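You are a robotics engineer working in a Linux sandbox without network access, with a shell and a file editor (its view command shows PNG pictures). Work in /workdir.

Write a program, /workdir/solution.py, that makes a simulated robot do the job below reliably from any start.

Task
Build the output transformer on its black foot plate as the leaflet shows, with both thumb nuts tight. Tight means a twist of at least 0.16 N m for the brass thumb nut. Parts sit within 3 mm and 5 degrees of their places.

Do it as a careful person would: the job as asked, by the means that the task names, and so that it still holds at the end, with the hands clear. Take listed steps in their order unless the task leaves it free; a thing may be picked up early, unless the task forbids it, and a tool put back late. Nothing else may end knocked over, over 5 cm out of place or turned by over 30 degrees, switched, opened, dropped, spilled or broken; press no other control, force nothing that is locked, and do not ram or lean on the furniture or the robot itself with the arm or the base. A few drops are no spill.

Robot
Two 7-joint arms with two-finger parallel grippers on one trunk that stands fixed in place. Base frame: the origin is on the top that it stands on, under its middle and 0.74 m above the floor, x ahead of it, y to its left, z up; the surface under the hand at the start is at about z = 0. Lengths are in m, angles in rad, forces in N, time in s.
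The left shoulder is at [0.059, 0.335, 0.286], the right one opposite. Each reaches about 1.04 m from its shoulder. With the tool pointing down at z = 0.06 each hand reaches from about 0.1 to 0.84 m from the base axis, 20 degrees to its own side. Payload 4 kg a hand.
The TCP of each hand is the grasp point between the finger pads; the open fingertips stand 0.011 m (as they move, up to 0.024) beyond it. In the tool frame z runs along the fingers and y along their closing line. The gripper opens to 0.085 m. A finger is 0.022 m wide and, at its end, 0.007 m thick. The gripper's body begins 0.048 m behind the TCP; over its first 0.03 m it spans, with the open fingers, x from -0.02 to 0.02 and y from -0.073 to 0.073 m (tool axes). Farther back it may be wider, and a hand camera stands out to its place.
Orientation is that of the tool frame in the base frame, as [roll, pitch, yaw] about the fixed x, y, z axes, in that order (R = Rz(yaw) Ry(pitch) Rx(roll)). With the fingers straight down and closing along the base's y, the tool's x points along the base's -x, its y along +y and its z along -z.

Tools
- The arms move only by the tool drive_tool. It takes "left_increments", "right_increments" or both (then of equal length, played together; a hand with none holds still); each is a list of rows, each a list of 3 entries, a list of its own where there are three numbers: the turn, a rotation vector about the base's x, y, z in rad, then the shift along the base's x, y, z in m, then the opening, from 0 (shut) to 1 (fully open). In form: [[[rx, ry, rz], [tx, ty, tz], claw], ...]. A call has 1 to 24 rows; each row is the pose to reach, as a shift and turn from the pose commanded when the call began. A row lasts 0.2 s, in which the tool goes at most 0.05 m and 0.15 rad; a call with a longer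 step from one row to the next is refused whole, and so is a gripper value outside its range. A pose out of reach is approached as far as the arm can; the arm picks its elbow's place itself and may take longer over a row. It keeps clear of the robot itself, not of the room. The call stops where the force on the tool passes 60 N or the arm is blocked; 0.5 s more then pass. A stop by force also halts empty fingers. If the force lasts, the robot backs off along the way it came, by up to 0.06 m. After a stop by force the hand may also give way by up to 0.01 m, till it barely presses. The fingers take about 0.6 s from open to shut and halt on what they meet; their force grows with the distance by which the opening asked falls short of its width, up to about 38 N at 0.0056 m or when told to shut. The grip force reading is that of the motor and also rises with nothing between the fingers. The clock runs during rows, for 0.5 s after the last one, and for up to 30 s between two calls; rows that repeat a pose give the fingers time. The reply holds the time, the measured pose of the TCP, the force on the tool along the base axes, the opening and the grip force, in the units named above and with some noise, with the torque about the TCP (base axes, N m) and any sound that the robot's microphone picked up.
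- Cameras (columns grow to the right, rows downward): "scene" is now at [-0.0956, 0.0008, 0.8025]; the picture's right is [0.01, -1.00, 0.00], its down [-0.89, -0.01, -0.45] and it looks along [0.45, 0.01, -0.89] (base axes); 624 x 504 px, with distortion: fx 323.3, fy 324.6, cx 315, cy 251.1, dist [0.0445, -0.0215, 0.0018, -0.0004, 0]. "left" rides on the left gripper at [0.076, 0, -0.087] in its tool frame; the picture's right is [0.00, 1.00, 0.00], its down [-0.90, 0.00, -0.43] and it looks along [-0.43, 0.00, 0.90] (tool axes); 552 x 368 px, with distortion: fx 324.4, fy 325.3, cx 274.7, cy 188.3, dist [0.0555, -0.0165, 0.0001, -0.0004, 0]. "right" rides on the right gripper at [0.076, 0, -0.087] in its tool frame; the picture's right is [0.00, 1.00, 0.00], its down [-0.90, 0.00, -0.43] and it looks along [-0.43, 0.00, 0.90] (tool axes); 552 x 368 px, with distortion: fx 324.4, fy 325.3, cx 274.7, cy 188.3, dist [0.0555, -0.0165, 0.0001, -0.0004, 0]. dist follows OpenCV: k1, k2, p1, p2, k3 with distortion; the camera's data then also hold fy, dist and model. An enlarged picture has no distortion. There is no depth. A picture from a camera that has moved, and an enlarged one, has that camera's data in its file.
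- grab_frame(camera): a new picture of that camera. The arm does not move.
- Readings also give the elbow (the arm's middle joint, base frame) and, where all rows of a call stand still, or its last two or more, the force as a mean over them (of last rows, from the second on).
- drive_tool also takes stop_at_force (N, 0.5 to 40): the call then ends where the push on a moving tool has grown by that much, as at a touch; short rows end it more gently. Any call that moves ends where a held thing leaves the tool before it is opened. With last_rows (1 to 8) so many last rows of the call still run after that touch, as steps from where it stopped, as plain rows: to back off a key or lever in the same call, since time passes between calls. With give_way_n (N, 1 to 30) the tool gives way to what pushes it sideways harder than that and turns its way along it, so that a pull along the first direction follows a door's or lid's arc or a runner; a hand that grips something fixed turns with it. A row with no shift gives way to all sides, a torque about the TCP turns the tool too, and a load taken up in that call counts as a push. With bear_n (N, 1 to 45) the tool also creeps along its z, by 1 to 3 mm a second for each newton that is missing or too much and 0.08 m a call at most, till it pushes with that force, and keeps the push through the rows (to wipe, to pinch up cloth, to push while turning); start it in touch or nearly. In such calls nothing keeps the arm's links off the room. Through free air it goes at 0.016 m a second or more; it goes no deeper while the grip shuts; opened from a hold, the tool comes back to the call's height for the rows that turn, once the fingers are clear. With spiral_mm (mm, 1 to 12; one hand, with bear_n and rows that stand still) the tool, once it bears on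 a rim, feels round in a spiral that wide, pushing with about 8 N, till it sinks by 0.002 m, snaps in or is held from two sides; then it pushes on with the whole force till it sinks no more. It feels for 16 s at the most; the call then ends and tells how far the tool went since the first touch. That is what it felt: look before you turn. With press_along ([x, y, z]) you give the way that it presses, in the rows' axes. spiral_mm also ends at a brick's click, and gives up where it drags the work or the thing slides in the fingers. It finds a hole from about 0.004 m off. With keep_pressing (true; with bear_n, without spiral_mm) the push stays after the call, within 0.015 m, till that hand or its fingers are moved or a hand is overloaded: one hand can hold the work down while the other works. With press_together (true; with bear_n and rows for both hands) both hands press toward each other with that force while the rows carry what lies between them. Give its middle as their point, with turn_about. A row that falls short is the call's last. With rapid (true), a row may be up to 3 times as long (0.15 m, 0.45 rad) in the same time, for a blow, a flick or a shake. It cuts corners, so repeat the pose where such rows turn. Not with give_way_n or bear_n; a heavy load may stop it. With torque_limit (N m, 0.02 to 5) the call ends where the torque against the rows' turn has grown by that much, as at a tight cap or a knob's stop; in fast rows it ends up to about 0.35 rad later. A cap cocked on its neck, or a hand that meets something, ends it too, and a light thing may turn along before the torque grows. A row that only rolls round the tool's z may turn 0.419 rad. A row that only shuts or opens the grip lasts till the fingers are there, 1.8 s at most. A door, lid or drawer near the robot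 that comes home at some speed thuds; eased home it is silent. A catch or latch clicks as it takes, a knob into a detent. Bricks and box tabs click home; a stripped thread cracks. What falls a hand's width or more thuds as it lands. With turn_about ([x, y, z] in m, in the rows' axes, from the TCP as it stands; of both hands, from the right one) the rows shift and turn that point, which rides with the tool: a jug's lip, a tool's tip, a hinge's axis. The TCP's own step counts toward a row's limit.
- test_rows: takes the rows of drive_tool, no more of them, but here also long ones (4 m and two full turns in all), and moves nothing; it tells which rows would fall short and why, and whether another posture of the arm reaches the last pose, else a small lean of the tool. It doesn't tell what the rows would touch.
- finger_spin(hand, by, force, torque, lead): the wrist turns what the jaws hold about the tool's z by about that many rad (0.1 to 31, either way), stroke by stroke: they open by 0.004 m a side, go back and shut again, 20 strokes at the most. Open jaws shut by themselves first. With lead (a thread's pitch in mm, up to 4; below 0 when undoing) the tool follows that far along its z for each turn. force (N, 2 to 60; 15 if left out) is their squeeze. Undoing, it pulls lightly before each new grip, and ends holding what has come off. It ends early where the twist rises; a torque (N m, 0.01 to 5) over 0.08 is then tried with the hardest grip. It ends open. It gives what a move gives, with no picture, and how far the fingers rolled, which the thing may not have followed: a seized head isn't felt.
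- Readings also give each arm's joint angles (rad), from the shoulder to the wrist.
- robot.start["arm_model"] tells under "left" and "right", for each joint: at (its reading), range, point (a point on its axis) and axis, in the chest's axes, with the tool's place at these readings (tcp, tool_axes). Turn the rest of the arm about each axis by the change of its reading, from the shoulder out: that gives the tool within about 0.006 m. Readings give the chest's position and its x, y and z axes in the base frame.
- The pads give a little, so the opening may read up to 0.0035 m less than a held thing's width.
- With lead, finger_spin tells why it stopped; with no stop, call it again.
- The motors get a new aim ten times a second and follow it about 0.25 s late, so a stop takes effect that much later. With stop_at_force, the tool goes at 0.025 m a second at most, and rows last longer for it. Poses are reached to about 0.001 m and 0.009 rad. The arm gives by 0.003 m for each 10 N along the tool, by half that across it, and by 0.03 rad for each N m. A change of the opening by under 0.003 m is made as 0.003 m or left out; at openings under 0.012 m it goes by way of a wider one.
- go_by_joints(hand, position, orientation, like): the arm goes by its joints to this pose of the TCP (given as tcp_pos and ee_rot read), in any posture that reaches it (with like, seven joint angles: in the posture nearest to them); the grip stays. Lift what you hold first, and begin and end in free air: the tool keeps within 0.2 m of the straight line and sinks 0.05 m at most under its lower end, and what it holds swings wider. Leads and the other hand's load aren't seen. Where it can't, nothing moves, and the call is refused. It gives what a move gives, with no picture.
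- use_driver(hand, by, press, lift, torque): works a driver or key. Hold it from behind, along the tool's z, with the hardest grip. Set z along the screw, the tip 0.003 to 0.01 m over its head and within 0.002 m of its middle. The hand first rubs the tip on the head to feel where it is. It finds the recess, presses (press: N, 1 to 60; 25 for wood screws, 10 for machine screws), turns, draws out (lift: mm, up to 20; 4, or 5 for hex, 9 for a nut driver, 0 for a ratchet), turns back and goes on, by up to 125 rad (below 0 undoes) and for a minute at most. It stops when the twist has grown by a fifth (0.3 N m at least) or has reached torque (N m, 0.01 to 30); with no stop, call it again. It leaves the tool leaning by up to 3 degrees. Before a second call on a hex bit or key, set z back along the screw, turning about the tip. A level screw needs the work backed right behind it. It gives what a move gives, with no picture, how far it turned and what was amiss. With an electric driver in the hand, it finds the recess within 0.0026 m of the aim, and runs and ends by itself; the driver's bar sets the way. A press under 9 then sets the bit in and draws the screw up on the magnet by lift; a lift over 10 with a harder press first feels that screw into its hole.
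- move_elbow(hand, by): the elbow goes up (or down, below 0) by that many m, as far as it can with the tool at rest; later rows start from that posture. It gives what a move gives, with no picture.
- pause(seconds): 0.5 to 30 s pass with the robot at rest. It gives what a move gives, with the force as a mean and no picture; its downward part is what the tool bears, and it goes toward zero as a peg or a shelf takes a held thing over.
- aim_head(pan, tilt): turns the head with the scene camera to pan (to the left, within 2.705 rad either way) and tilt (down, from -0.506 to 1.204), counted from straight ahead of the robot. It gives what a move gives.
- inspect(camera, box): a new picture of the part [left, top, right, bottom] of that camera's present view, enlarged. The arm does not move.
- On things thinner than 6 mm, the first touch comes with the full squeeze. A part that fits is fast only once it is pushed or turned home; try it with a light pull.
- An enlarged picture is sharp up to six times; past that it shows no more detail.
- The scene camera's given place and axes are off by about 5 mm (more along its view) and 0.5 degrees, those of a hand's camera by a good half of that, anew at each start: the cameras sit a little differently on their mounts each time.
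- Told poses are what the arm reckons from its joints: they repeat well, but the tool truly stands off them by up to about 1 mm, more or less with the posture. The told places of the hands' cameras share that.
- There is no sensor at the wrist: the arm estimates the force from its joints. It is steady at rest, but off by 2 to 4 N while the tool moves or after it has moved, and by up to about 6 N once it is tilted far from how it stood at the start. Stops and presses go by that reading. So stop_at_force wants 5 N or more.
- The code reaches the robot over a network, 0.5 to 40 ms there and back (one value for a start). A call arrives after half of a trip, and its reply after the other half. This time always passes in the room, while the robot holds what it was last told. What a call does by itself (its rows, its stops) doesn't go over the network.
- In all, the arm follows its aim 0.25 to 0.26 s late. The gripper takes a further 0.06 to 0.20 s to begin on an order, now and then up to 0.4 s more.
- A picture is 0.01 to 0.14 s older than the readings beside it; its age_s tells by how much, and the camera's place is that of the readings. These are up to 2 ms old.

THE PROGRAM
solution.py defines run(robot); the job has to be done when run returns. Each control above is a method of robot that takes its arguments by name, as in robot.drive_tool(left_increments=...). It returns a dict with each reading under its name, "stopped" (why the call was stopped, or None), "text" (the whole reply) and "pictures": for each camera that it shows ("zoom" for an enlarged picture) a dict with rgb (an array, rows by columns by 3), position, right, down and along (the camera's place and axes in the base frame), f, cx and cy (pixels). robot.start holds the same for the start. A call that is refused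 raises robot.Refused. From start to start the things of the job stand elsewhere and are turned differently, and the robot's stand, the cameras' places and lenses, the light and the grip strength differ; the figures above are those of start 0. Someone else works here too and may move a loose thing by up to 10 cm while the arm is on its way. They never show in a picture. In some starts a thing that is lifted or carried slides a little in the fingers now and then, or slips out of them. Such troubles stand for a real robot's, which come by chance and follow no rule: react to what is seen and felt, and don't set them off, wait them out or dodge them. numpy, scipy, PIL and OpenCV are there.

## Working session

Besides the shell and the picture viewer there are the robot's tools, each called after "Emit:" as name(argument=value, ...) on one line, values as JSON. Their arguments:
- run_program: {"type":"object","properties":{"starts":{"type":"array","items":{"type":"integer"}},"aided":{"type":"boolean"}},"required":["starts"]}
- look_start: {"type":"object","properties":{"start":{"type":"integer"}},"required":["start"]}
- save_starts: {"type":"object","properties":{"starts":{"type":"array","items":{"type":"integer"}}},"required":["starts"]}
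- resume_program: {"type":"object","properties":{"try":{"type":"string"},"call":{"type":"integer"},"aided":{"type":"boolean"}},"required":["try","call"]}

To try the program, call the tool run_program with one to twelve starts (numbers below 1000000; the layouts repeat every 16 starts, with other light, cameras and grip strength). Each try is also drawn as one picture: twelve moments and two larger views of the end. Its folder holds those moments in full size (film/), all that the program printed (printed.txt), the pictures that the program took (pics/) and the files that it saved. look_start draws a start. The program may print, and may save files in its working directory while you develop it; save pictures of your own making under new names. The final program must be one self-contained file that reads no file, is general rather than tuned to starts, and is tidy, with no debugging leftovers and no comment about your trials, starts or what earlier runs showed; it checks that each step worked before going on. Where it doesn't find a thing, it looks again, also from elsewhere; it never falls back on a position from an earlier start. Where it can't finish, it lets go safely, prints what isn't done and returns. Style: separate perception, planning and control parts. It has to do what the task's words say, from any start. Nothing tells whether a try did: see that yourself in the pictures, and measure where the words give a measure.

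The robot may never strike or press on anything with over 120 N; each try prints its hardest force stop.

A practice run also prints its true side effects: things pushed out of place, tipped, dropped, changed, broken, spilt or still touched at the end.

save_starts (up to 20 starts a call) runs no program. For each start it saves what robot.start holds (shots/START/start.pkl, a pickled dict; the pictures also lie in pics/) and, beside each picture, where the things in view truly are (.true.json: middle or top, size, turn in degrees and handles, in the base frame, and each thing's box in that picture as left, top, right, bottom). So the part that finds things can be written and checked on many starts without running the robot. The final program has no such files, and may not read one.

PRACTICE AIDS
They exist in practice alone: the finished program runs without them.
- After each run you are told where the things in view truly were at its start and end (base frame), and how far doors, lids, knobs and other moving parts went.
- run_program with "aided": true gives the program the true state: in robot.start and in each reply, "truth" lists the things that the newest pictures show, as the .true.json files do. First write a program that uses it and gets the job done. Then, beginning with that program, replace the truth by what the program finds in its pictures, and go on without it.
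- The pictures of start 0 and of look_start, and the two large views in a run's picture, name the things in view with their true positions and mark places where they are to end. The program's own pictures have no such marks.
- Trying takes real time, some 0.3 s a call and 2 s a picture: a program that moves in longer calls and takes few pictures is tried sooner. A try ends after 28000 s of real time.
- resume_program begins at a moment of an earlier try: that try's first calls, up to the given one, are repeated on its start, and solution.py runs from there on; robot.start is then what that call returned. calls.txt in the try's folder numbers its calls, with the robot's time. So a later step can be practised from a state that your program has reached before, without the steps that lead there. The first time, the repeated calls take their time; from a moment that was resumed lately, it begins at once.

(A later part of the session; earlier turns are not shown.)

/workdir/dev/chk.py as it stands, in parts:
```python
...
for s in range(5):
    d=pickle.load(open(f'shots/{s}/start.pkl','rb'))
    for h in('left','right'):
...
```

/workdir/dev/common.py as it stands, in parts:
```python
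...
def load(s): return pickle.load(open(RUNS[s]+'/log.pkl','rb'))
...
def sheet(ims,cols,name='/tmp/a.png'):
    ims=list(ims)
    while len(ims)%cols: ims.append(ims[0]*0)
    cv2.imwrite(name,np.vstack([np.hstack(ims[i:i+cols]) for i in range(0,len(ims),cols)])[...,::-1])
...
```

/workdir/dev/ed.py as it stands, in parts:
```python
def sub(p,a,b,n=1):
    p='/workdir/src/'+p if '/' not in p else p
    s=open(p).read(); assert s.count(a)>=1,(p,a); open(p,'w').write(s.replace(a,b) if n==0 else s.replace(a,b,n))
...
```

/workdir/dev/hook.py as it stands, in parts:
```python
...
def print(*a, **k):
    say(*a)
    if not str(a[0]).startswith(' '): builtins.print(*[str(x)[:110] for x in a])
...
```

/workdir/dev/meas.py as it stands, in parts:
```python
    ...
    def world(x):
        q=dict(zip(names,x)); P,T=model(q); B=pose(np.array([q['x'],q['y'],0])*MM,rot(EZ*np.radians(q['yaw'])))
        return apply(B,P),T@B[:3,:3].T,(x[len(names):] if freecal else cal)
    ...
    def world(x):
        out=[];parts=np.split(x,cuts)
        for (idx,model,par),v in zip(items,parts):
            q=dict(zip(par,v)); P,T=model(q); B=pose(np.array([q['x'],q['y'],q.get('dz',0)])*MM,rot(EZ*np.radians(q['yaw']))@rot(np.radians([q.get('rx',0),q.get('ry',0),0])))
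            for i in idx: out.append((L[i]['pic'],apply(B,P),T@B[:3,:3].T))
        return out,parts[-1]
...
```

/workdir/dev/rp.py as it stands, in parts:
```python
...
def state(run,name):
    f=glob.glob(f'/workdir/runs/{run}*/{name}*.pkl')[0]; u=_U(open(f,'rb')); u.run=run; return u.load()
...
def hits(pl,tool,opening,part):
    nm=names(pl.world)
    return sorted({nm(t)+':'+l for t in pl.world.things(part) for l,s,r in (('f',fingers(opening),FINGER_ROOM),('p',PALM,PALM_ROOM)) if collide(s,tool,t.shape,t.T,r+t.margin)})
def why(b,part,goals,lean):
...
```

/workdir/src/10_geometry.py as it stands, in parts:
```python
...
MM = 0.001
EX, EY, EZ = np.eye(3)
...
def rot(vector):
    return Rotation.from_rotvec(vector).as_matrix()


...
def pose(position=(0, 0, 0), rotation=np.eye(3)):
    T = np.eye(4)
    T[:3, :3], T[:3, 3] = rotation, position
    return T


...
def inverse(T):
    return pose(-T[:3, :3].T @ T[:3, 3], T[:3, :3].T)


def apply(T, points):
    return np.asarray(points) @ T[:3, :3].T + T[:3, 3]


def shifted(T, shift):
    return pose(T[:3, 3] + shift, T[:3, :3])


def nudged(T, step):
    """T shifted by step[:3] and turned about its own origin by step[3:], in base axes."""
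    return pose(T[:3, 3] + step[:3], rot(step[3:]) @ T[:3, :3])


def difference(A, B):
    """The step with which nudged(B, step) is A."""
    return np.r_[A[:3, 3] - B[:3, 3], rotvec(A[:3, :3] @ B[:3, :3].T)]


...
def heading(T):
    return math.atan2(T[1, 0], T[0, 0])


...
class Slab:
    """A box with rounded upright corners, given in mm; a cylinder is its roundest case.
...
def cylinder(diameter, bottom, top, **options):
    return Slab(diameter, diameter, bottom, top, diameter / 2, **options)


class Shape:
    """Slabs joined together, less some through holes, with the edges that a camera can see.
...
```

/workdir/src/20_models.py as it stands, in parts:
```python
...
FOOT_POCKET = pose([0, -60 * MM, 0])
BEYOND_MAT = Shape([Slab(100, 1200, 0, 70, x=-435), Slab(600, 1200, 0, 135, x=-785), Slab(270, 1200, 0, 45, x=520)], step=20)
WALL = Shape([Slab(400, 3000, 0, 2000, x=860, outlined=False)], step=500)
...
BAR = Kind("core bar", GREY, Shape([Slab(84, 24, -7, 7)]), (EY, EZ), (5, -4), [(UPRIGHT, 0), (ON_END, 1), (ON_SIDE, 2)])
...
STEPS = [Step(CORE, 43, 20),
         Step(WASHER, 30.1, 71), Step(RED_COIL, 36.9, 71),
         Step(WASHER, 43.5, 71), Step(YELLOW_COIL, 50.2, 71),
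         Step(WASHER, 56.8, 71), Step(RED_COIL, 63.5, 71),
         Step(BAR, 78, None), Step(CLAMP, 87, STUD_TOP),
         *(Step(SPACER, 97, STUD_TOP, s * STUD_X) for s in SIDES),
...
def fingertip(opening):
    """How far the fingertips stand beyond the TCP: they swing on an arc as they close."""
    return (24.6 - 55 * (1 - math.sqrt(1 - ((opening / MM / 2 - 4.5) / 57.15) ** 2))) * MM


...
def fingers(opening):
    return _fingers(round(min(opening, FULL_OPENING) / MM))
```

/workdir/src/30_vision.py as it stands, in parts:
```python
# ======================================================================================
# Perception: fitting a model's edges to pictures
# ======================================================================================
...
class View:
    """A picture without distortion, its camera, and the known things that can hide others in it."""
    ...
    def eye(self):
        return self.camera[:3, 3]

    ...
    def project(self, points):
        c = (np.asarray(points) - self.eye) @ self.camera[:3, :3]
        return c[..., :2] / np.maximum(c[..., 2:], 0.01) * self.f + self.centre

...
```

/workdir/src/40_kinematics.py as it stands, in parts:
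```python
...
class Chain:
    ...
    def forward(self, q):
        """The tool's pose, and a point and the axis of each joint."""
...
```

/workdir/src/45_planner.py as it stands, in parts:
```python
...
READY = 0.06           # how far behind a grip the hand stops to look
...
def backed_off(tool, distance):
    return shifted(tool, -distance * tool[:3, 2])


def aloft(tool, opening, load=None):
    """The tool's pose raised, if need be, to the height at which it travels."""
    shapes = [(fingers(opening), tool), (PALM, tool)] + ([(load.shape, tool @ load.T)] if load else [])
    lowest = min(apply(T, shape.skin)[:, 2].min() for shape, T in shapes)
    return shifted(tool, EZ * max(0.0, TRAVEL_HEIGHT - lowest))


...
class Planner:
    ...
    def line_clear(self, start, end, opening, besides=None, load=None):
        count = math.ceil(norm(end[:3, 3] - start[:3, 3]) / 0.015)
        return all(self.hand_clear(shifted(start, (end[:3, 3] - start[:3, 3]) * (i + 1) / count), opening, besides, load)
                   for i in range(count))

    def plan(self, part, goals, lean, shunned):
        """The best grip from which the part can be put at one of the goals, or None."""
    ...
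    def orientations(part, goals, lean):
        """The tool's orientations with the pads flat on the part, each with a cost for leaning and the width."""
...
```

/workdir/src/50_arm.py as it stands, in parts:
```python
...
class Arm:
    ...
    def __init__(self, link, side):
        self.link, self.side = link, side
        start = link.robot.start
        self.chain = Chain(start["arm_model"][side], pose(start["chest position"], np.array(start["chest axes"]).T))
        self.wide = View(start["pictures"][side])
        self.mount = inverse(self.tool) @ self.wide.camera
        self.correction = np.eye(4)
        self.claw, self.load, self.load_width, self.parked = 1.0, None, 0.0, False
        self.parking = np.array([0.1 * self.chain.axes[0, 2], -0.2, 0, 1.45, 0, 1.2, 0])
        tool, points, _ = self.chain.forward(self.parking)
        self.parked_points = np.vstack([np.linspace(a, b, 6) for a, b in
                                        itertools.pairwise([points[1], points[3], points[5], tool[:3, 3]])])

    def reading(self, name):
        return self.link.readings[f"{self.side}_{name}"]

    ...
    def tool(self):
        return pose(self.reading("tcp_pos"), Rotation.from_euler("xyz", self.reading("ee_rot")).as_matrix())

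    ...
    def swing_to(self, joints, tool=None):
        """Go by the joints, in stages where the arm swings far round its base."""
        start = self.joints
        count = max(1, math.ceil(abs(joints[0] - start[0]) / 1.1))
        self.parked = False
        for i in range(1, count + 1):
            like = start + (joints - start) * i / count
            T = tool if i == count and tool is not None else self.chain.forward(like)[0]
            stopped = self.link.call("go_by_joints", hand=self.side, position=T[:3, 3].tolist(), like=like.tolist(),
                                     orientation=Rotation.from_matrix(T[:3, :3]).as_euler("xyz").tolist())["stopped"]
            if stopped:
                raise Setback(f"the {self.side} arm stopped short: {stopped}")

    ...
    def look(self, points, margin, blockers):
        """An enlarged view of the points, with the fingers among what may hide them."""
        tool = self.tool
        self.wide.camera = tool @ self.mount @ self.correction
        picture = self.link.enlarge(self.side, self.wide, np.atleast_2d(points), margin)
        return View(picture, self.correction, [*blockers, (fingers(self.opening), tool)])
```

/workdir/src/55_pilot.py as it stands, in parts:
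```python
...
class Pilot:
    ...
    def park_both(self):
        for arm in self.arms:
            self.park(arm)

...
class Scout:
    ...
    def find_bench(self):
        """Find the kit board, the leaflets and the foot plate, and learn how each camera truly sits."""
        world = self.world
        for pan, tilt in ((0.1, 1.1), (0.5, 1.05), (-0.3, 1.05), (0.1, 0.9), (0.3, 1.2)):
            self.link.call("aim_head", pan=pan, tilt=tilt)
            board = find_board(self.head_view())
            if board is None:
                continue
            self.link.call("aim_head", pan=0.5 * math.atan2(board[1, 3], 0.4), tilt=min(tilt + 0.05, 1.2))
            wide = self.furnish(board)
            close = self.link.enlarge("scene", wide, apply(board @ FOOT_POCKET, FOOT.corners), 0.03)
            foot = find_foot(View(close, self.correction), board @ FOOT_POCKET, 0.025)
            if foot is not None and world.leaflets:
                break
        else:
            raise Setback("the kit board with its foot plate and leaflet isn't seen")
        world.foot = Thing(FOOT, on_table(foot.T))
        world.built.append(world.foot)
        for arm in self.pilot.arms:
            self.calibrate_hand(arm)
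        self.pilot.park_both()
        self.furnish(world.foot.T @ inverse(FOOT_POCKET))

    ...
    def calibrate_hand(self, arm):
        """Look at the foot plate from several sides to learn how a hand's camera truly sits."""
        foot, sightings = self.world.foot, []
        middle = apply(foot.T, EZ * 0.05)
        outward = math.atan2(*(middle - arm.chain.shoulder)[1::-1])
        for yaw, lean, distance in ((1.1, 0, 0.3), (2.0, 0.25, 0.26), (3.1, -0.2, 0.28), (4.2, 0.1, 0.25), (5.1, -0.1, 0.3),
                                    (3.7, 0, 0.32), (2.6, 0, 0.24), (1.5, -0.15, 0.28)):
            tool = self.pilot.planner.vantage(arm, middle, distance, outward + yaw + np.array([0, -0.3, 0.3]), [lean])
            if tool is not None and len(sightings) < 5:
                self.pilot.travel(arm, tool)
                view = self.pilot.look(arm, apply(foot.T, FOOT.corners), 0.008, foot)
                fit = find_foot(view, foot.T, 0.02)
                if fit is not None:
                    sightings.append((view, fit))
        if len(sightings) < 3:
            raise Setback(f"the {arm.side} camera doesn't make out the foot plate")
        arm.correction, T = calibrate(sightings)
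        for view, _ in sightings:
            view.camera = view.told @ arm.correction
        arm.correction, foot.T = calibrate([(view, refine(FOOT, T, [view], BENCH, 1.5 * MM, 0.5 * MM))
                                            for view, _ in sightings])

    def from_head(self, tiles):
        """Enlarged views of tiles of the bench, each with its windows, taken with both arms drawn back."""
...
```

```bash
cd /workdir && cat dev/hook.py dev/res.py dev/rp.py dev/ed.py lst.py build.sh; ls runs | tail -30; ls shots
```

```text
# ---- development hooks (not part of the final program)
import pickle, time, traceback, os
np.set_printoptions(precision=2, suppress=True, linewidth=200)
DEV = dict(n=0, fits=[], t0=time.time(), link=None, truth={})
def _draw(view, shape, T, text):
    w = 480; s = w / view.rgb.shape[1]
    im = cv2.resize(np.clip(view.rgb, 0, 255).astype(np.uint8), None, fx=s, fy=s, interpolation=cv2.INTER_AREA)
    if T is not None:
        for u in outline(view, shape, T)[1]:
            cv2.circle(im, tuple(np.round(((u + .5) * s - .5) * 16).astype(int).tolist()), 10, (255, 0, 255), -1, cv2.LINE_AA, 4)
    cv2.putText(im, text, (2, 12), 0, .42, (0, 0, 0), 3); cv2.putText(im, text, (2, 12), 0, .42, (255, 255, 255), 1)
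    os.makedirs('fits', exist_ok=True); cv2.imwrite('fits/%03d.jpg' % DEV['n'], im[..., ::-1]); DEV['n'] += 1
import builtins
def say(*a):
    with open('log.txt', 'a') as f: builtins.print('%6.1f' % DEV['link'].readings['t'], *a, file=f)
def print(*a, **k):
    say(*a)
    if not str(a[0]).startswith(' '): builtins.print(*[str(x)[:110] for x in a])
_depth = [0]
def _wrap_fit(name, get):
    f = globals()[name]
    def g(*a, **k):
        _depth[0] += 1; t = time.time()
        try: r = f(*a, **k)
        finally: _depth[0] -= 1
        if not _depth[0]:
            shape, T0, views = get(a)
            n0 = DEV['n']; os.makedirs('args', exist_ok=True)
            with open('args/%03d.pkl' % n0, 'wb') as fh: _P(fh).dump((name, a, k, r))
            for v in views[:4]: _draw(v, shape, T0 if r is None else r.T, '%d %s q%.2f' % (DEV['n'], name, -1 if r is None else r.quality))
            if r is None: say('  ', name, '#%d' % n0, None)
            else: say('  ', name, '#%d' % n0, 'q%.2f' % r.quality + ('' if r.merit is None else ' m%.2f' % r.merit), 'at', r.T[:3, 3] * 1e3, 'moved', difference(r.T, T0) * 1e3, '%.1fs' % (time.time() - t))
        return r
    globals()[name] = g
_wrap_fit('refine', lambda a: (a[0], a[1], a[2]))
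_wrap_fit('locate', lambda a: (a[0], a[1][len(a[1]) // 2], a[2]))
_wrap_fit('follow', lambda a: (a[0].shape, a[1], a[2][:1]))
_wrap_fit('find_known', lambda a: (a[0], a[1], a[2]))
_wrap_fit('find_near_seat', lambda a: (a[0].shape, a[1], a[2]))
_pick = pick_out
def pick_out(sights, world, *a):
    _depth[0] += 1; t = time.time(); before = list(world.loose)
    try: _pick(sights, world, *a)
    finally: _depth[0] -= 1
    say('   pick_out', a[:2], len(sights), '%.1fs' % (time.time() - t), [(p.kind.name, (p.T[:3, 3] * 1e3).round().tolist(), round(math.degrees(math.acos(min(1, p.T[2, 2]))))) for p in world.loose if p not in before], 'missing', [k.name for k in world.missing()])
_forget = forget_moved
def forget_moved(views, world):
    _depth[0] += 1; before = list(world.loose)
    try: _forget(views, world)
    finally: _depth[0] -= 1
    say('   forgot', [(p.kind.name, (p.T[:3, 3] * 1e3).round().tolist()) for p in before if p not in world.loose])
_wrap_fit('find_in_hand', lambda a: (a[0].shape, a[1], a[2]))
_call = Link.call
def _logged(self, name, **k):
    DEV['link'] = self; DEV['calls'] = DEV.get('calls', 0) + 1
    q0 = self.readings.get(str(k.get('hand')) + '_joint angles')
    r = _call(self, name, **k)
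    if name == 'finger_spin': say('   SPIN', k['hand'], np.array(q0), '->', np.array(r[k['hand'] + '_joint angles']), 'elbow', r[k['hand'] + '_elbow'], 'strokes', r['strokes'])
    for t in r.get('truth', []): DEV['truth'][(t['name'], tuple(t['centre']))] = t
    if name in ('drive_tool', 'go_by_joints', 'finger_spin'):
        h = k.get('hand') or ('left' if 'left_increments' in k else 'right')
        opts = {a: b for a, b in k.items() if a in ('stop_at_force', 'bear_n', 'spiral_mm')}
        if r['stopped'] or opts or VERBOSE:
            say('     [%d]' % DEV['calls'], name, h[0], opts or '', np.array(r[h + '_tcp_pos']) * 1e3, 'F', r[h + '_ft_force'], 'w', r[h + '_grip_width'], 'q3 %.2f' % r[h + '_joint angles'][2], r['stopped'] or '')
    return r
Link.call = _logged
_plan = Planner.plan
def _plan_logged(self, part, goals, lean, shunned):
    t = time.time(); g = _plan(self, part, goals, lean, shunned)
    say('   plan', part.kind.name, len(goals), None if g is None else (g.arm.side, 'cost %.2f' % g.cost, 'tilt %.0f' % math.degrees(tilt_of(g.tool)), 'yaw %.0f' % math.degrees(heading(g.tool)), 'open %.0f' % (g.opening * 1e3), (inverse(g.tool) @ part.T)[:3, 3] * 1e3), '%.1fs' % (time.time() - t))
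    return g
Planner.plan = _plan_logged
_init = Setback.__init__
def _setback(self, *a):
    _init(self, *a); say('!! SETBACK', *a)
Setback.__init__ = _setback
VERBOSE = False
_CONST = {n: v for n, v in list(globals().items()) if isinstance(v, (Kind, Shape))}
View.__getstate__ = lambda self: {**self.__dict__, 'cache': {}}
View.__copy__ = lambda self: (lambda v: (v.__dict__.update(self.__dict__), v)[1])(View.__new__(View))
class _P(pickle.Pickler):
    def persistent_id(self, o):
        if isinstance(o, Step): return ('step', STEPS.index(o))
        if isinstance(o, (Kind, Shape)):
            for n, v in _CONST.items():
                if v is o: return ('c', n)
                if isinstance(v, Kind) and v.shape is o: return ('s', n)
        if o is DEV['link'].robot: return ('robot', '')
        if isinstance(o, np.ndarray) and o.dtype == np.float32 and o.ndim == 3 and o.shape[2] == 3 and o.shape[0] > 300: return ('png', cv2.imencode('.png', np.clip(o + .5, 0, 255).astype(np.uint8))[1].tobytes())
        if isinstance(o, np.ndarray) and o.dtype == np.float32 and o.ndim == 2 and o.shape[0] > 300: return ('png', cv2.imencode('.png', o.astype(np.uint8))[1].tobytes())
        if isinstance(o, type) and globals().get(o.__name__) is o and o.__module__ == Kind.__module__: return ('t', o.__name__)
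class _U(pickle.Unpickler):
    def persistent_load(self, k):
        if k[0] == 'png': return cv2.imdecode(np.frombuffer(k[1], np.uint8), -1).astype(np.float32)
        return STEPS[k[1]] if k[0] == 'step' else DEV['robot'] if k[0] == 'robot' else globals()[k[1]].shape if k[0] == 's' else globals()[k[1]]
def save_state(b, tag):
    with open('state_%s_%d.pkl' % (tag, DEV['calls']), 'wb') as f: _P(f).dump(b)
def load_state(robot, path):
    DEV['robot'] = robot; b = _U(open(path, 'rb')).load(); DEV['link'] = b.pilot.link; b.pilot.link.readings = robot.start; DEV['calls'] = int(path[:-4].split('_')[-1])
    return b

def _staged(name):
    f = getattr(Builder, name)
    def g(self, *a):
        tag = STEPS.index(a[0]) if a else 14
        say('STEP', tag, a[0].kind.name if a else name, DEV['calls']); save_state(self, tag)
        return f(self, *a)
    setattr(Builder, name, g)
_staged('advance'); _staged('fasten')
_run = run
RESUME = None
def run(robot):
    try:
        if RESUME and robot.start['t'] > 0:
            b = load_state(robot, RESUME)
            try: b.build()
            except Setback as e: print('gave up', e)
            b.stand_down()
        else: _run(robot)
    except Exception:
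        say(traceback.format_exc()); print(traceback.format_exc().splitlines()[-1])
    print('sim %.0f s, real %.0f s' % (DEV['link'].readings['t'], time.time() - DEV['t0']))
RESUME='/workdir/runs/018_start2/state_12_477.pkl'
# helpers to load states / recorded fit arguments of a run offline
exec(open('/workdir/dev/common.py').read())
import pickle,os
_CONST = {n: v for n, v in list(globals().items()) if isinstance(v, (Kind, Shape))}
class _U(pickle.Unpickler):
    run=None
    def persistent_load(self, k):
        if k[0]=='png': return cv2.imdecode(np.frombuffer(k[1],np.uint8),-1).astype(np.float32)
        if k[0]=='cache': return {}
        if k[0]=='ones': return np.ones(k[1],np.float32)
        return STEPS[k[1]] if k[0] == 'step' else None if k[0] == 'robot' else globals()[k[1]].shape if k[0] == 's' else globals()[k[1]]
def state(run,name):
    f=glob.glob(f'/workdir/runs/{run}*/{name}*.pkl')[0]; u=_U(open(f,'rb')); u.run=run; return u.load()
def args(run,n): return state(run,'args/%03d'%n)
def cpic(run,call):
    d=glob.glob(f'/workdir/runs/{run}*')[0]
    calls=[int(l.split()[0]) for l in open(d+'/calls.txt') if l[0].isdigit() and ('inspect' in l or 'grab' in l)]
    ns=sorted(int(os.path.basename(f).split('_')[0]) for f in glob.glob(d+'/pics/*.png')); ns=[n for n in ns if n]
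    return pic(run,ns[calls.index(call)])
def names(w):
    n={id(w.table):'table',id(w.board):'board',id(w.mast):'mast',id(w.clutter):'clutter',id(w.foot):'foot'}
    return lambda t: n.get(id(t)) or (t.kind.name if hasattr(t,'kind') else 'base' if t in w.bases else 'leaflet' if t in w.leaflets else 'stand' if t in w.stands else 'wall')
def hits(pl,tool,opening,part):
    nm=names(pl.world)
    return sorted({nm(t)+':'+l for t in pl.world.things(part) for l,s,r in (('f',fingers(opening),FINGER_ROOM),('p',PALM,PALM_ROOM)) if collide(s,tool,t.shape,t.T,r+t.margin)})
def why(b,part,goals,lean):
    pl=b.planner; kind=part.kind; c=collections.Counter()
    for cost,R,width in sorted(pl.orientations(part,goals,lean),key=lambda i:i[0]):
        out=[]
        for arm in pl.arms:
            mid=pose(part.T[:3,3]-R[:,2]*(fingertip(width)-kind.depths[0]),R); ready=backed_off(mid,READY)
            if pl.posture(arm,aloft(ready,FULL_OPENING),ready,mid) is None: out.append('reach' if arm.chain.solve(mid) is None else 'links'); continue
            g=list(itertools.islice(pl.grips(arm,part,R,width),1))
            if g: out.append('GRIP place=%s'%(pl.placing(arm,g[0][1],part,inverse(g[0][0].tool)@part.T,width,goals,lean,6) is not None))
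            else: out.append(hits(pl,shifted(mid,R[:,2]*(kind.depths[-1]-kind.depths[0])),width+5*MM,part)+['rdy']+hits(pl,ready,width,part))
        print('%.2f w%.0f z'%(cost,width*1e3),R[:,2],'x',R[:,0],out)
def sub(p,a,b,n=1):
    p='/workdir/src/'+p if '/' not in p else p
    s=open(p).read(); assert s.count(a)>=1,(p,a); open(p,'w').write(s.replace(a,b) if n==0 else s.replace(a,b,n))
def cut(p,a,b,new):
    "replace from the start of a up to (not including) b"
    p='/workdir/src/'+p if '/' not in p else p
    s=open(p).read(); i=s.index(a); j=s.index(b,i) if b else len(s); open(p,'w').write(s[:i]+new+s[j:])
import json,glob,sys
for s in map(int,sys.argv[1:]):
    seen={}
    for f in sorted(glob.glob(f'shots/{s}/pics/*.true.json')):
        for t in json.load(open(f))['things']:
            seen[(t['name'],tuple(t['centre']))]=t
    print('--',s)
    for k,t in sorted(seen.items()):
        print('  %-22s'%t['name'],t['centre'],t.get('size'),'yaw',t.get('yaw'),'tilt',t.get('tilt'),t.get('foot_top_z'),{a:b for a,b in t.items() if a not in('name','centre','size','yaw','tilt','foot_top_z','box')} or '')
#!/bin/bash
# build.sh [extra files]: concatenates src/*.py (and extras) into solution.py
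cd /workdir; cat src/*.py "$@" > solution.py; python -m py_compile solution.py && wc -l solution.py
004_start0
005_start0
006_start1
007_start4
007_start8
008_start0
008_start1
008_start10
008_start11
008_start14
008_start3
008_start6
008_start7
009_start0
010_start0
011_start0
012_start0
013_start2
014_start2
015_start2
016_start2
017_start2
018_start0
018_start2
018_start7
019_start2
020_start10
020_start4
020_start7
020_start8
0
1
10
11
12
13
14
15
2
3
4
5
6
7
8
9
```

```bash
cd /workdir && python lst.py 10 4 7 | cut -c1-170; cat dev/common.py
```

```text
-- 10
  brass thumb nut        [0.1, -0.032, 0.007] [0.024, 0.024, 0.014] yaw 122.0 tilt 0 [0.0, 0.014] 
  brass thumb nut        [0.32, 0.042, 0.016] [0.024, 0.024, 0.014] yaw -70.0 tilt 0 [0.009, 0.023] 
  brown terminal board   [0.385, 0.105, 0.028] [0.14, 0.036, 0.01] yaw -90.0 tilt 0 [0.023, 0.033] 
  ceramic spacer         [0.178, 0.076, 0.017] [0.014, 0.014, 0.016] yaw -117.0 tilt 0 [0.009, 0.025] 
  ceramic spacer         [0.445, -0.058, 0.017] [0.014, 0.014, 0.016] yaw 0.0 tilt 0 [0.009, 0.025] 
  core bar               [0.367, 0.554, 0.007] [0.084, 0.024, 0.014] yaw -151.0 tilt 0 [0.0, 0.014] 
  insulating washer      [0.225, -0.067, 0.024] [0.054, 0.048, 0.002] yaw -90.0 tilt 0 [0.023, 0.025] 
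  insulating washer      [0.31, -0.067, 0.024] [0.054, 0.048, 0.002] yaw -90.0 tilt 0 [0.023, 0.025] 
  insulating washer      [0.395, -0.067, 0.024] [0.054, 0.048, 0.002] yaw -90.0 tilt 0 [0.023, 0.025] 
  power supply leaflet   [0.529, 0.795, 0.133] [0.42, 0.193, 0.265] yaw -90.0 tilt 0 [0.0, 0.265] 
  red coil               [-0.005, 0.42, 0.006] [0.054, 0.048, 0.011] yaw 19.0 tilt 0 [0.0, 0.011] 
  red coil               [0.395, 0.461, 0.015] [0.054, 0.048, 0.011] yaw -90.0 tilt 0 [0.009, 0.02] 
  steel clamp            [0.385, 0.285, 0.022] [0.14, 0.034, 0.01] yaw -90.0 tilt 0 [0.017, 0.027] 
  steel thumb nut        [0.195, 0.733, 0.119] [0.024, 0.024, 0.014] yaw -90.0 tilt 0 [0.112, 0.126] 
  three-legged core      [0.253, 0.334, 0.037] [0.084, 0.024, 0.056] yaw -36.0 tilt 0 [0.009, 0.065] 
  yellow coil            [0.16, 0.29, 0.013] [0.054, 0.048, 0.011] yaw -32.0 tilt 12 [0.0, 0.025] 
-- 4
  black foot plate       [0.3, 0.195, 0.063] [0.15, 0.07, 0.109] yaw -90.0 tilt 0 [0.009, 0.118] 
  brass thumb nut        [0.376, -0.009, 0.016] [0.024, 0.024, 0.014] yaw -5.0 tilt 0 [0.009, 0.023] 
  brass thumb nut        [0.425, -0.006, 0.016] [0.024, 0.024, 0.014] yaw -78.0 tilt 0 [0.009, 0.023] 
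  brown terminal board   [0.435, 0.105, 0.028] [0.14, 0.036, 0.01] yaw -90.0 tilt 0 [0.023, 0.033] 
  ceramic spacer         [0.15, -0.046, 0.008] [0.014, 0.014, 0.016] yaw 140.0 tilt 0 [0.0, 0.016] 
  ceramic spacer         [0.481, -0.158, 0.008] [0.014, 0.014, 0.016] yaw 138.0 tilt 0 [0.0, 0.016] 
  core bar               [0.47, 0.523, 0.007] [0.084, 0.024, 0.014] yaw 5.0 tilt 0 [0.0, 0.014] 
  insulating washer      [0.275, -0.067, 0.024] [0.054, 0.048, 0.002] yaw -90.0 tilt 0 [0.023, 0.025] 
  insulating washer      [0.36, -0.067, 0.024] [0.054, 0.048, 0.002] yaw -90.0 tilt 0 [0.023, 0.025] 
  insulating washer      [0.445, -0.067, 0.024] [0.054, 0.048, 0.002] yaw -90.0 tilt 0 [0.023, 0.025] 
  red coil               [0.266, 0.343, 0.015] [0.054, 0.048, 0.011] yaw -28.0 tilt 0 [0.009, 0.02] 
  steel clamp            [0.435, 0.285, 0.022] [0.14, 0.034, 0.01] yaw -90.0 tilt 0 [0.017, 0.027] 
  three-legged core      [0.226, 0.21, 0.037] [0.084, 0.024, 0.056] yaw 109.0 tilt 0 [0.009, 0.065] 
  transformer kit board  [0.36, 0.195, 0.012] [0.62, 0.28, 0.023] yaw -90.0 tilt 0 [0.0, 0.023] 
  transformer leaflet    [0.621, 0.223, 0.133] [0.42, 0.193, 0.265] yaw -91.0 tilt 0 [0.0, 0.265] 
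  yellow coil            [0.333, 0.5, 0.015] [0.054, 0.048, 0.011] yaw -73.0 tilt 0 [0.009, 0.02] 
-- 7
  brass thumb nut        [0.176, 0.156, 0.016] [0.024, 0.024, 0.014] yaw 18.0 tilt 0 [0.009, 0.023] 
  brass thumb nut        [0.436, -0.025, 0.016] [0.024, 0.024, 0.014] yaw 22.0 tilt 0 [0.009, 0.023] 
  brown terminal board   [0.385, 0.055, 0.028] [0.14, 0.036, 0.01] yaw -90.0 tilt 0 [0.023, 0.033] 
  ceramic spacer         [0.215, 0.242, 0.017] [0.014, 0.014, 0.016] yaw 164.0 tilt 0 [0.009, 0.025] 
  ceramic spacer         [0.423, -0.2, 0.008] [0.014, 0.014, 0.016] yaw -122.0 tilt 0 [0.0, 0.016] 
  core bar               [0.441, 0.407, 0.016] [0.084, 0.024, 0.014] yaw 136.0 tilt 0 [0.009, 0.023] 
  insulating washer      [0.225, -0.117, 0.024] [0.054, 0.048, 0.002] yaw -90.0 tilt 0 [0.023, 0.025] 
  insulating washer      [0.31, -0.117, 0.024] [0.054, 0.048, 0.002] yaw -90.0 tilt 0 [0.023, 0.025] 
  insulating washer      [0.395, -0.117, 0.024] [0.054, 0.048, 0.002] yaw -90.0 tilt 0 [0.023, 0.025] 
  red coil               [0.155, 0.235, 0.011] [0.054, 0.048, 0.011] yaw 91.0 tilt 14 [0.0, 0.022] 
  red coil               [0.321, 0.499, 0.006] [0.054, 0.048, 0.011] yaw -50.0 tilt 0 [0.0, 0.011] 
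  steel clamp            [0.385, 0.235, 0.022] [0.14, 0.034, 0.01] yaw -90.0 tilt 0 [0.017, 0.027] 
  three-legged core      [0.132, 0.068, 0.012] [0.084, 0.024, 0.056] yaw 92.0 tilt 90 [0.0, 0.024] 
  transformer kit board  [0.31, 0.145, 0.012] [0.62, 0.28, 0.023] yaw -90.0 tilt 0 [0.0, 0.023] 
  transformer leaflet    [0.596, 0.158, 0.133] [0.42, 0.193, 0.265] yaw -89.0 tilt 0 [0.0, 0.265] 
  yellow coil            [0.26, 0.395, 0.015] [0.054, 0.048, 0.011] yaw 26.0 tilt 0 [0.009, 0.02] 
import glob,pickle,time,sys
for f in sorted(glob.glob('/workdir/src/*.py')): exec(compile(open(f).read(),f,'exec'))
np.set_printoptions(precision=2,suppress=True,linewidth=190)
RUNS={s:f'/workdir/runs/{"007" if s in(4,8) else "008"}_start{s}' for s in(0,1,3,4,6,7,8,10,11,14)}
def load(s): return pickle.load(open(RUNS[s]+'/log.pkl','rb'))
def draw(view,items,crop=None,w=400):
    im=np.clip(view.rgb,0,255).astype(np.uint8); allp=[]
    pts=[(outline(view,sh,T)[1],c) for sh,T,c in items]
    x0=y0=0; s=w/im.shape[1]
    if crop and pts and len(pts[0][0]):
        p=pts[0][0]; c=(p.min(0)+p.max(0))/2; r=max((p.max(0)-p.min(0)).max()*crop/2,20); x0,y0=c[0]-r,c[1]-r*.75; s=w/2/r
    im=cv2.warpAffine(im,np.array([[s,0,-x0*s],[0,s,-y0*s]]),(w,int(w*.75)),flags=cv2.INTER_CUBIC)
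    for p,c in pts:
        for u in p: cv2.circle(im,tuple(np.round((u-[x0,y0])*s*16).astype(int).tolist()),10,c,-1,cv2.LINE_AA,4)
    return im
def label(im,t,y=12): cv2.putText(im,t,(2,y),0,.42,(0,0,0),3); cv2.putText(im,t,(2,y),0,.42,(255,255,255),1); return im
def sheet(ims,cols,name='/tmp/a.png'):
    ims=list(ims)
    while len(ims)%cols: ims.append(ims[0]*0)
    cv2.imwrite(name,np.vstack([np.hstack(ims[i:i+cols]) for i in range(0,len(ims),cols)])[...,::-1])
MAG=(255,0,255);GRN=(0,255,0)
NAMES = {'brass thumb nut': NUT, 'brown terminal board': TERMINAL, 'ceramic spacer': SPACER, 'core bar': BAR, 'insulating washer': WASHER,
         'red coil': RED_COIL, 'yellow coil': YELLOW_COIL, 'steel clamp': CLAMP, 'three-legged core': CORE}
def true_parts(d):
    out=[]
    for t in d['truth']:
        if t['name'] in NAMES:
            k=NAMES[t['name']]; p=np.array(t['centre'])+EZ*{CLAMP:0.003,TERMINAL:-0.003}.get(k,0)
            if not any(k is o[0] and norm(p-o[1][:3,3])<0.004 for o in out): out.append((k,pose(p,rot(EZ*math.radians(t['yaw']))),t.get('tilt',0)))
    return out
import json
def pic(run,n):
    f=glob.glob(f'/workdir/runs/{run}*/pics/{n:03d}_*.json')[0]; j=json.load(open(f)); j['rgb']=cv2.imread(f[:-5]+'.png')[...,::-1]; return j
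```

```bash
cd /workdir && cat > /tmp/t.py <<'E'
import json,glob
for s in range(16):
    seen={}
    for f in sorted(glob.glob(f'shots/{s}/pics/*.true.json')):
        for t in json.load(open(f))['things']:
            seen[(t['name'],tuple(t['centre']))]=t
    b=[t for t in seen.values() if t['name']=='transformer kit board']
    mine={'brass thumb nut','brown terminal board','ceramic spacer','core bar','insulating washer','red coil','yellow coil','steel clamp','three-legged core','black foot plate','transformer kit board'}
    w=[t for t in seen.values() if t['name']=='steel clamp']
    if b: bx,by=b[0]['centre'][:2]
    else: bx,by=w[0]['centre'][0]-.075,w[0]['centre'][1]-.09
    print(s,round(bx,3),round(by,3),[(t['name'],round((by-t['centre'][1])*1e3),round((t['centre'][0]-bx)*1e3),round(t['centre'][2]*1e3),t.get('size'),t.get('yaw')) for t in seen.values() if t['name'] not in mine and 'leaflet' not in t['name']])
E
python /tmp/t.py
```

```text
0 0.31 -0.055 [('bulged capacitor', -415, -110, 35, [0.027, 0.027, 0.054], -90.0)]
1 0.36 -0.005 []
2 0.36 -0.005 []
3 0.36 0.195 []
4 0.36 0.195 []
5 0.36 -0.005 []
6 0.36 0.095 []
7 0.31 0.145 []
8 0.31 0.195 [('steel thumb nut', -538, -115, 119, [0.024, 0.024, 0.014], -90.0), ('small plywood block', -415, -110, 9, [0.07, 0.07, 0.018], -90.0)]
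9 0.36 0.145 []
10 0.31 0.195 [('steel thumb nut', -538, -115, 119, [0.024, 0.024, 0.014], -90.0)]
11 0.36 -0.005 [('yellow duster', 451, -65, 18, None, None)]
12 0.31 0.195 []
13 0.36 -0.005 [('yellow duster', 451, -65, 18, None, None)]
14 0.36 -0.005 []
15 0.36 0.145 [('yellow duster', 451, -65, 18, None, None)]
```

```bash
cd /workdir && cat > /tmp/t.py <<'E'
exec(open('/workdir/dev/common.py').read())
ims=[]
for s,(bx,by) in {0:(.31,-.055),2:(.36,-.005),13:(.36,-.005),9:(.36,.145)}.items():
    st=pickle.load(open(f'shots/{s}/start.pkl','rb')); v=View(st['pictures']['scene'])
    B=pose([bx,by,0],rot(EZ*-math.pi/2))
    xs=np.arange(-.8,.7,.002); ys=np.arange(.4,-.45,-.002)
    P=np.stack(np.meshgrid(xs,ys),-1); P=np.concatenate([P,0*P[...,:1]],-1)
    u=v.project(apply(B,P)).astype(np.float32)
    im=np.clip(cv2.remap(v.rgb,u[...,0],u[...,1],cv2.INTER_CUBIC),0,255).astype(np.uint8)
    for x in np.arange(-.8,.7,.1):
        c=int((x+.8)/.002); cv2.line(im,(c,0),(c,8),(255,0,255)); cv2.putText(im,'%d'%round(x*1e3),(c,20),0,.35,(255,0,255),1)
        for y in np.arange(-.4,.4,.1): cv2.circle(im,(c,int((.4-y)/.002)),1,(255,0,255),-1)
    ims.append(im)
sheet(ims,2)
E
python /tmp/t.py
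```

```text
(no output)
```

View /tmp/a.png

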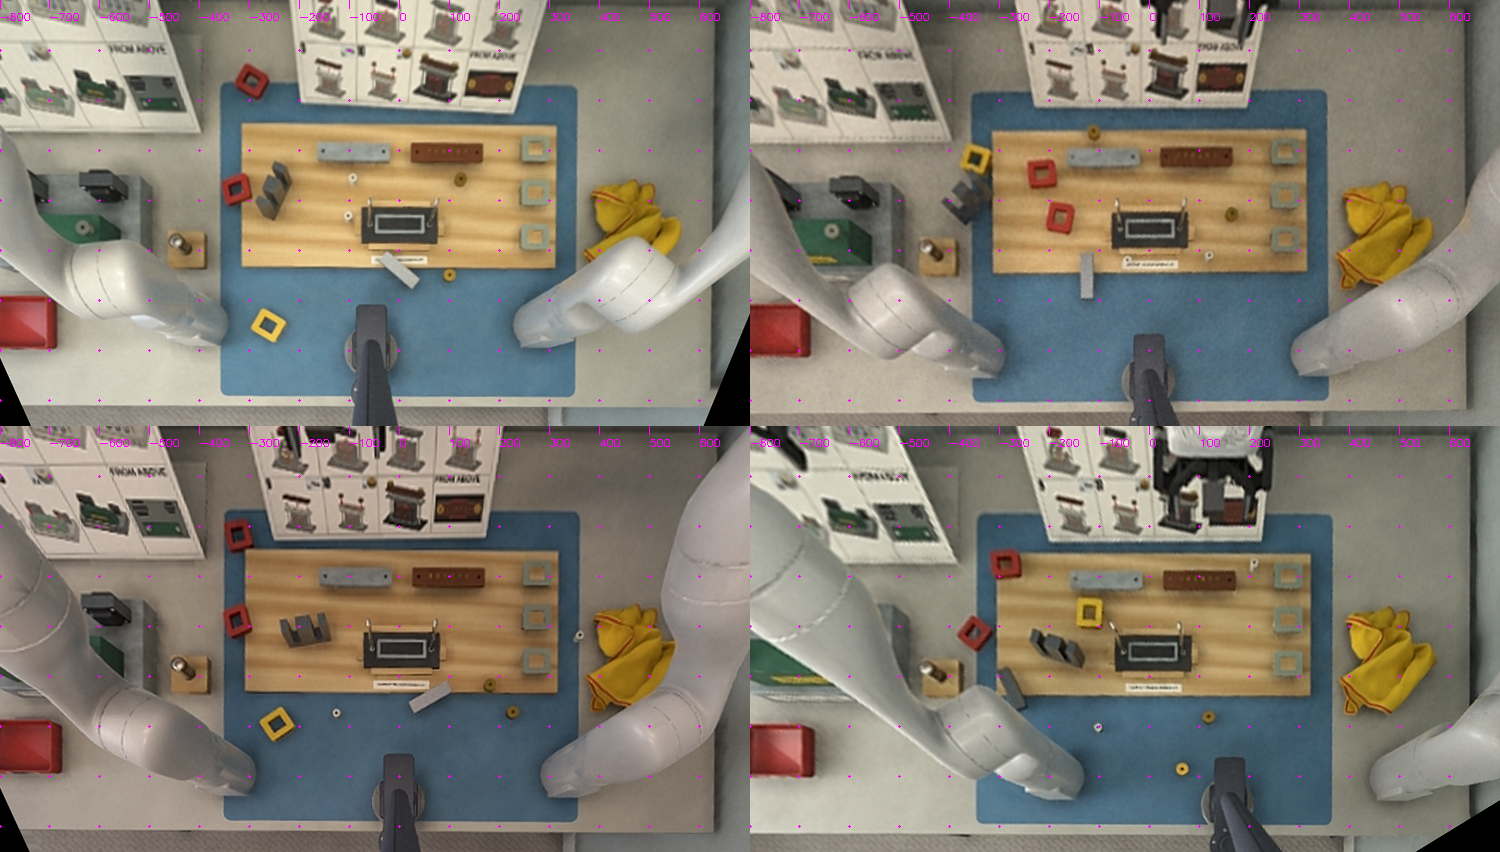

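```bash
cd /workdir && cat > /tmp/e.py <<'E'
exec(open('/workdir/dev/ed.py').read())
sub('20_models.py','BEYOND_MAT = Shape([Slab(100, 1200, 0, 70, x=-435), Slab(600, 1200, 0, 135, x=-785), Slab(270, 1200, 0, 45, x=520)], step=20)',
'''BEYOND_MAT = Shape([Slab(76, 76, 0, 20, x=-415, y=-110), cylinder(36, 0, 66, x=-415, y=-110),
                    Slab(600, 1200, 0, 135, x=-785), Slab(270, 1200, 0, 45, x=520)], step=20)''')
# per-arm offset
sub('50_arm.py','''        self.wide = View(start["pictures"][side])
        self.mount = inverse(self.tool) @ self.wide.camera
        self.correction = np.eye(4)
''','''        self.correction, self.offset = np.eye(4), np.zeros(3)  # of its camera on the mount, and of its told positions
        self.wide = View(start["pictures"][side])
        self.mount = inverse(self.tool) @ self.wide.camera
''')
sub('50_arm.py','''        return pose(self.reading("tcp_pos"), Rotation''','''        return pose(self.reading("tcp_pos") + self.offset, Rotation''')
sub('50_arm.py','''T = tool if i == count and tool is not None else self.chain.forward(like)[0]''','''T = shifted(tool, -self.offset) if i == count and tool is not None else self.chain.forward(like)[0]''')
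sub('50_arm.py','''        return View(picture, self.correction, [*blockers, (fingers(self.opening), tool)])''','''        view = View(picture, self.correction, [*blockers, (fingers(self.opening), tool)])
        view.camera = shifted(view.camera, self.offset)
        return view''')
sub('55_pilot.py','''        for arm in self.pilot.arms:
            self.calibrate_hand(arm)
        self.pilot.park_both()
''','''        left, right = (self.calibrate_hand(arm) for arm in self.pilot.arms)
        world.foot.T = nudged(left, difference(right, left) / 2)
        for arm, T in zip(self.pilot.arms, (left, right)):
            arm.offset = difference(world.foot.T, T)[:3]
        self.pilot.park_both()
''')
sub('55_pilot.py','''"""Look at the foot plate from several sides to learn how a hand's camera truly sits."""''','''"""Learn how a hand's camera truly sits; returns the foot plate's pose as that arm reckons it."""''')
sub('55_pilot.py','''                                            for view, _ in sightings])
''','''                                            for view, _ in sightings])
        return foot.T
''')
E
python /tmp/e.py; cat > /tmp/t.py <<'E'
exec(open('/workdir/dev/rp.py').read())
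for run,name in (('020_start4','state_7_350'),('020_start10','state_7_328')):
    b=state(run,name); w=b.world
    for a in b.pilot.arms: a.offset=np.zeros(3)
    part=[p for p in w.loose if p.kind is BAR][0]
    print(run,part.T[:3,3]*1e3,part.T[:3,:3]); print(w.board.T[:3,3])
    why(b,part,[w.foot.T@STEPS[7].seat],BAR.lean)
E
python /tmp/t.py
```

```text
020_start4 [469.8  524.24   5.23] [[ 0.99 -0.1   0.  ]
 [ 0.1   0.99  0.  ]
 [-0.   -0.    1.  ]]
[ 0.36  0.19 -0.  ]
0.00 w24 z [-0. -0. -1.] x [ 0.99  0.1  -0.  ] [['rdy'], 'reach']
0.00 w24 z [-0. -0. -1.] x [-0.99 -0.1   0.  ] [['rdy'], 'reach']
0.31 w24 z [ 0.13  0.01 -0.99] x [0.99 0.1  0.13] [['board:f', 'rdy'], 'reach']
0.31 w24 z [ 0.13  0.01 -0.99] x [-0.99 -0.1  -0.13] [['board:f', 'rdy'], 'reach']
0.31 w24 z [-0.13 -0.02 -0.99] x [-0.99 -0.1   0.13] [['board:f', 'rdy'], 'reach']
0.31 w24 z [-0.13 -0.02 -0.99] x [ 0.99  0.1  -0.13] [['board:f', 'leaflet:p', 'rdy'], 'reach']
0.73 w24 z [ 0.26  0.02 -0.97] x [0.96 0.1  0.26] [['board:f', 'rdy'], 'reach']
0.73 w24 z [ 0.26  0.02 -0.97] x [-0.96 -0.1  -0.26] [['board:f', 'rdy'], 'reach']
0.73 w24 z [-0.26 -0.03 -0.97] x [-0.96 -0.1   0.26] [['board:f', 'leaflet:f', 'leaflet:p', 'rdy'], 'reach']
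0.73 w24 z [-0.26 -0.03 -0.97] x [ 0.96  0.1  -0.26] [['board:f', 'leaflet:f', 'leaflet:p', 'rdy', 'leaflet:p'], 'reach']
020_start10 [367.75 554.67   7.03] [[ 0.87 -0.49 -0.  ]
 [ 0.49  0.87  0.  ]
 [ 0.   -0.    1.  ]]
[0.31 0.19 0.  ]
0.00 w24 z [ 0. -0. -1.] x [0.87 0.49 0.  ] ['GRIP place=True', 'reach']
0.00 w24 z [ 0. -0. -1.] x [-0.87 -0.49 -0.  ] ['reach', 'reach']
0.31 w24 z [-0.11 -0.06 -0.99] x [ 0.87  0.48 -0.13] ['GRIP place=True', 'reach']
0.31 w24 z [-0.11 -0.06 -0.99] x [-0.87 -0.48  0.13] ['reach', 'reach']
0.31 w24 z [ 0.12  0.06 -0.99] x [-0.87 -0.48 -0.13] ['links', 'reach']
0.31 w24 z [ 0.12  0.06 -0.99] x [0.87 0.48 0.13] ['GRIP place=True', 'reach']
0.73 w24 z [-0.22 -0.13 -0.97] x [ 0.84  0.47 -0.26] [['leaflet:p', 'rdy', 'leaflet:p'], 'reach']
0.73 w24 z [-0.22 -0.13 -0.97] x [-0.84 -0.47  0.26] ['reach', 'reach']
0.73 w24 z [ 0.23  0.13 -0.97] x [-0.84 -0.47 -0.26] ['links', 'reach']
0.73 w24 z [ 0.23  0.13 -0.97] x [0.84 0.47 0.26] ['GRIP place=True', 'reach']
```

```bash
cd /workdir && cat > /tmp/t.py <<'E'
exec(open('/workdir/dev/rp.py').read())
b=state('020_start4','state_7_350'); w=b.world; pl=b.planner
for a in b.pilot.arms: a.offset=np.zeros(3)
part=[p for p in w.loose if p.kind is BAR][0]
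print([l.T[:3,3] for l in w.leaflets],[heading(l.T) for l in w.leaflets])
for z in (0.0052,0.007):
  part.T[2,3]=z
  print(pl.plan(part,[w.foot.T@STEPS[7].seat],BAR.lean,[]))
  for cost,R,width in sorted(pl.orientations(part,[w.foot.T@STEPS[7].seat],BAR.lean),key=lambda i:i[0])[:2]:
    for d in BAR.depths[-3:]:
        tool=pose(part.T[:3,3]-R[:,2]*(fingertip(width)-d),R); ready=backed_off(tool,READY)
        print(z,d*1e3,[hits(pl,tool,width+g*MM,part) for g in (0,5,10,12)],hits(pl,ready,width+5*MM,part),pl.line_clear(tool,ready,width+5*MM,part),pl.line_clear(ready,aloft(ready,width),width+5*MM,part),pl.line_clear(tool,aloft(tool,width),width,part))
E
python /tmp/t.py; grep -n "STEP 7" -A14 runs/020_start4/log.txt | head -40 | cut -c1-200
```

```text
[array([0.52, 0.22, 0.01]), array([0.48, 0.79, 0.01])] [-1.596673484414315, -1.5776498276427735]
None
0.0052 -1.0 [['board:f'], ['board:f'], ['board:f'], ['board:f']] [] True True True
0.0052 -2.5 [['board:f'], ['board:f'], ['board:f'], ['board:f']] [] True True True
0.0052 -4.0 [['board:f'], [], [], []] [] True True True
0.0052 -1.0 [['board:f'], ['board:f'], ['board:f'], ['board:f']] [] True True True
0.0052 -2.5 [['board:f'], ['board:f'], ['board:f'], ['board:f']] [] True True True
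0.0052 -4.0 [['board:f'], [], [], []] [] True True True
<__main__.Grip object at 0x7f78fd52bed0>
0.007 -1.0 [['board:f'], ['board:f'], ['board:f'], ['board:f']] [] True True True
0.007 -2.5 [[], [], [], []] [] True True True
0.007 -4.0 [[], [], [], []] [] True True True
0.007 -1.0 [['board:f'], ['board:f'], ['board:f'], ['board:f']] [] True True True
0.007 -2.5 [[], [], [], []] [] True True True
0.007 -4.0 [[], [], [], []] [] True True True
217: 421.6 STEP 7 core bar 341
218- 421.6    plan core bar 1 ('left', 'cost 1.95', 'tilt 0', 'yaw 6', 'open 34', array([-0.  ,  0.  , 28.12])) 0.5s
219- 425.9    follow #141 q0.88 m0.97 at [469.93 523.72   5.53] moved [-0.22  0.05 -1.38  1.83  0.22  4.18] 1.3s
220- 425.9    plan core bar 1 None 0.2s
221- 425.9    plan core bar 32 None 0.3s
222- 430.5    follow #142 q1.00 m1.11 at [470.01 524.05   5.38] moved [ 0.08  0.33 -0.15 -1.87  1.04  1.04] 0.2s
223- 432.0    follow #143 q0.89 m0.99 at [469.6  524.41   5.44] moved [-0.41  0.35  0.06 -2.18 -0.33 -2.06] 0.2s
224- 432.0    follow #144 q0.93 m1.03 at [469.8  524.24   5.23] moved [ 0.2  -0.17 -0.22 -0.16  1.06  1.  ] 0.2s
225- 432.0    plan core bar 1 None 0.2s
226- 432.0    plan core bar 32 None 0.3s
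227- 432.0 !! SETBACK there is no way to grip the core bar
228- 432.0 Setback: there is no way to grip the core bar
229: 433.6 STEP 7 core bar 350
230- 433.6    plan core bar 1 None 0.2s
231- 433.6    plan core bar 32 None 0.3s
232- 436.2    follow #145 q1.00 m1.11 at [470.04 524.04   5.31] moved [ 0.24 -0.2   0.08  2.37 -0.8   1.01] 0.5s
233- 438.1    follow #146 q0.87 m0.97 at [469.56 524.05   5.47] moved [-0.48  0.01  0.16 -2.36 -0.33 -2.3 ] 0.2s
234- 438.1    follow #147 q0.92 m1.02 at [469.79 524.06   5.16] moved [ 0.23  0.01 -0.31 -0.3   1.23  1.23] 0.2s
235- 438.1    plan core bar 1 None 0.2s
236- 438.1    plan core bar 32 None 0.3s
237- 438.1 !! SETBACK there is no way to grip the core bar
238- 438.1 Setback: there is no way to grip the core bar
239: 439.6 STEP 7 core bar 356
240- 439.6    plan core bar 1 None 0.2s
241- 439.6    plan core bar 32 None 0.4s
242- 442.2    follow #148 q1.00 m1.11 at [469.75 524.05   5.37] moved [-0.04 -0.02  0.21  2.65 -0.86  0.89] 1.3s
243- 444.9    follow #149 q0.88 m0.98 at [469.63 524.34   5.42] moved [-0.12  0.29  0.05 -2.02 -0.31 -1.84] 0.1s
244- 444.9    follow #150 q0.93 m1.03 at [469.68 524.2    5.19] moved [ 0.05 -0.13 -0.23 -0.13  0.91  0.91] 0.3s
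245- 444.9    plan core bar 1 None 0.2s
246- 444.9    plan core bar 32 None 0.3s
247- 444.9 !! SETBACK there is no way to grip the core bar
248- 444.9 Setback: there is no way to grip the core bar
249: 446.5 STEP 7 core bar 362
250- 446.5    plan core bar 1 None 0.2s
251- 446.5    plan core bar 32 None 0.3s
252- 449.1    follow #151 q1.00 m1.11 at [469.98 524.11   5.28] moved [ 0.31 -0.1   0.09  2.15 -0.62  1.14] 1.5s
253- 451.9    follow #152 q0.88 m0.98 at [469.55 523.88   5.47] moved [-0.43 -0.23  0.19 -2.61 -0.43 -2.64] 0.2s
254- 451.9    follow #153 q0.93 m1.03 at [469.75 524.02   5.09] moved [ 0.2   0.14 -0.37 -0.26  1.48  1.38] 0.2s
255- 451.9    plan core bar 1 None 0.2s
256- 451.9    plan core bar 32 None 0.3s
```

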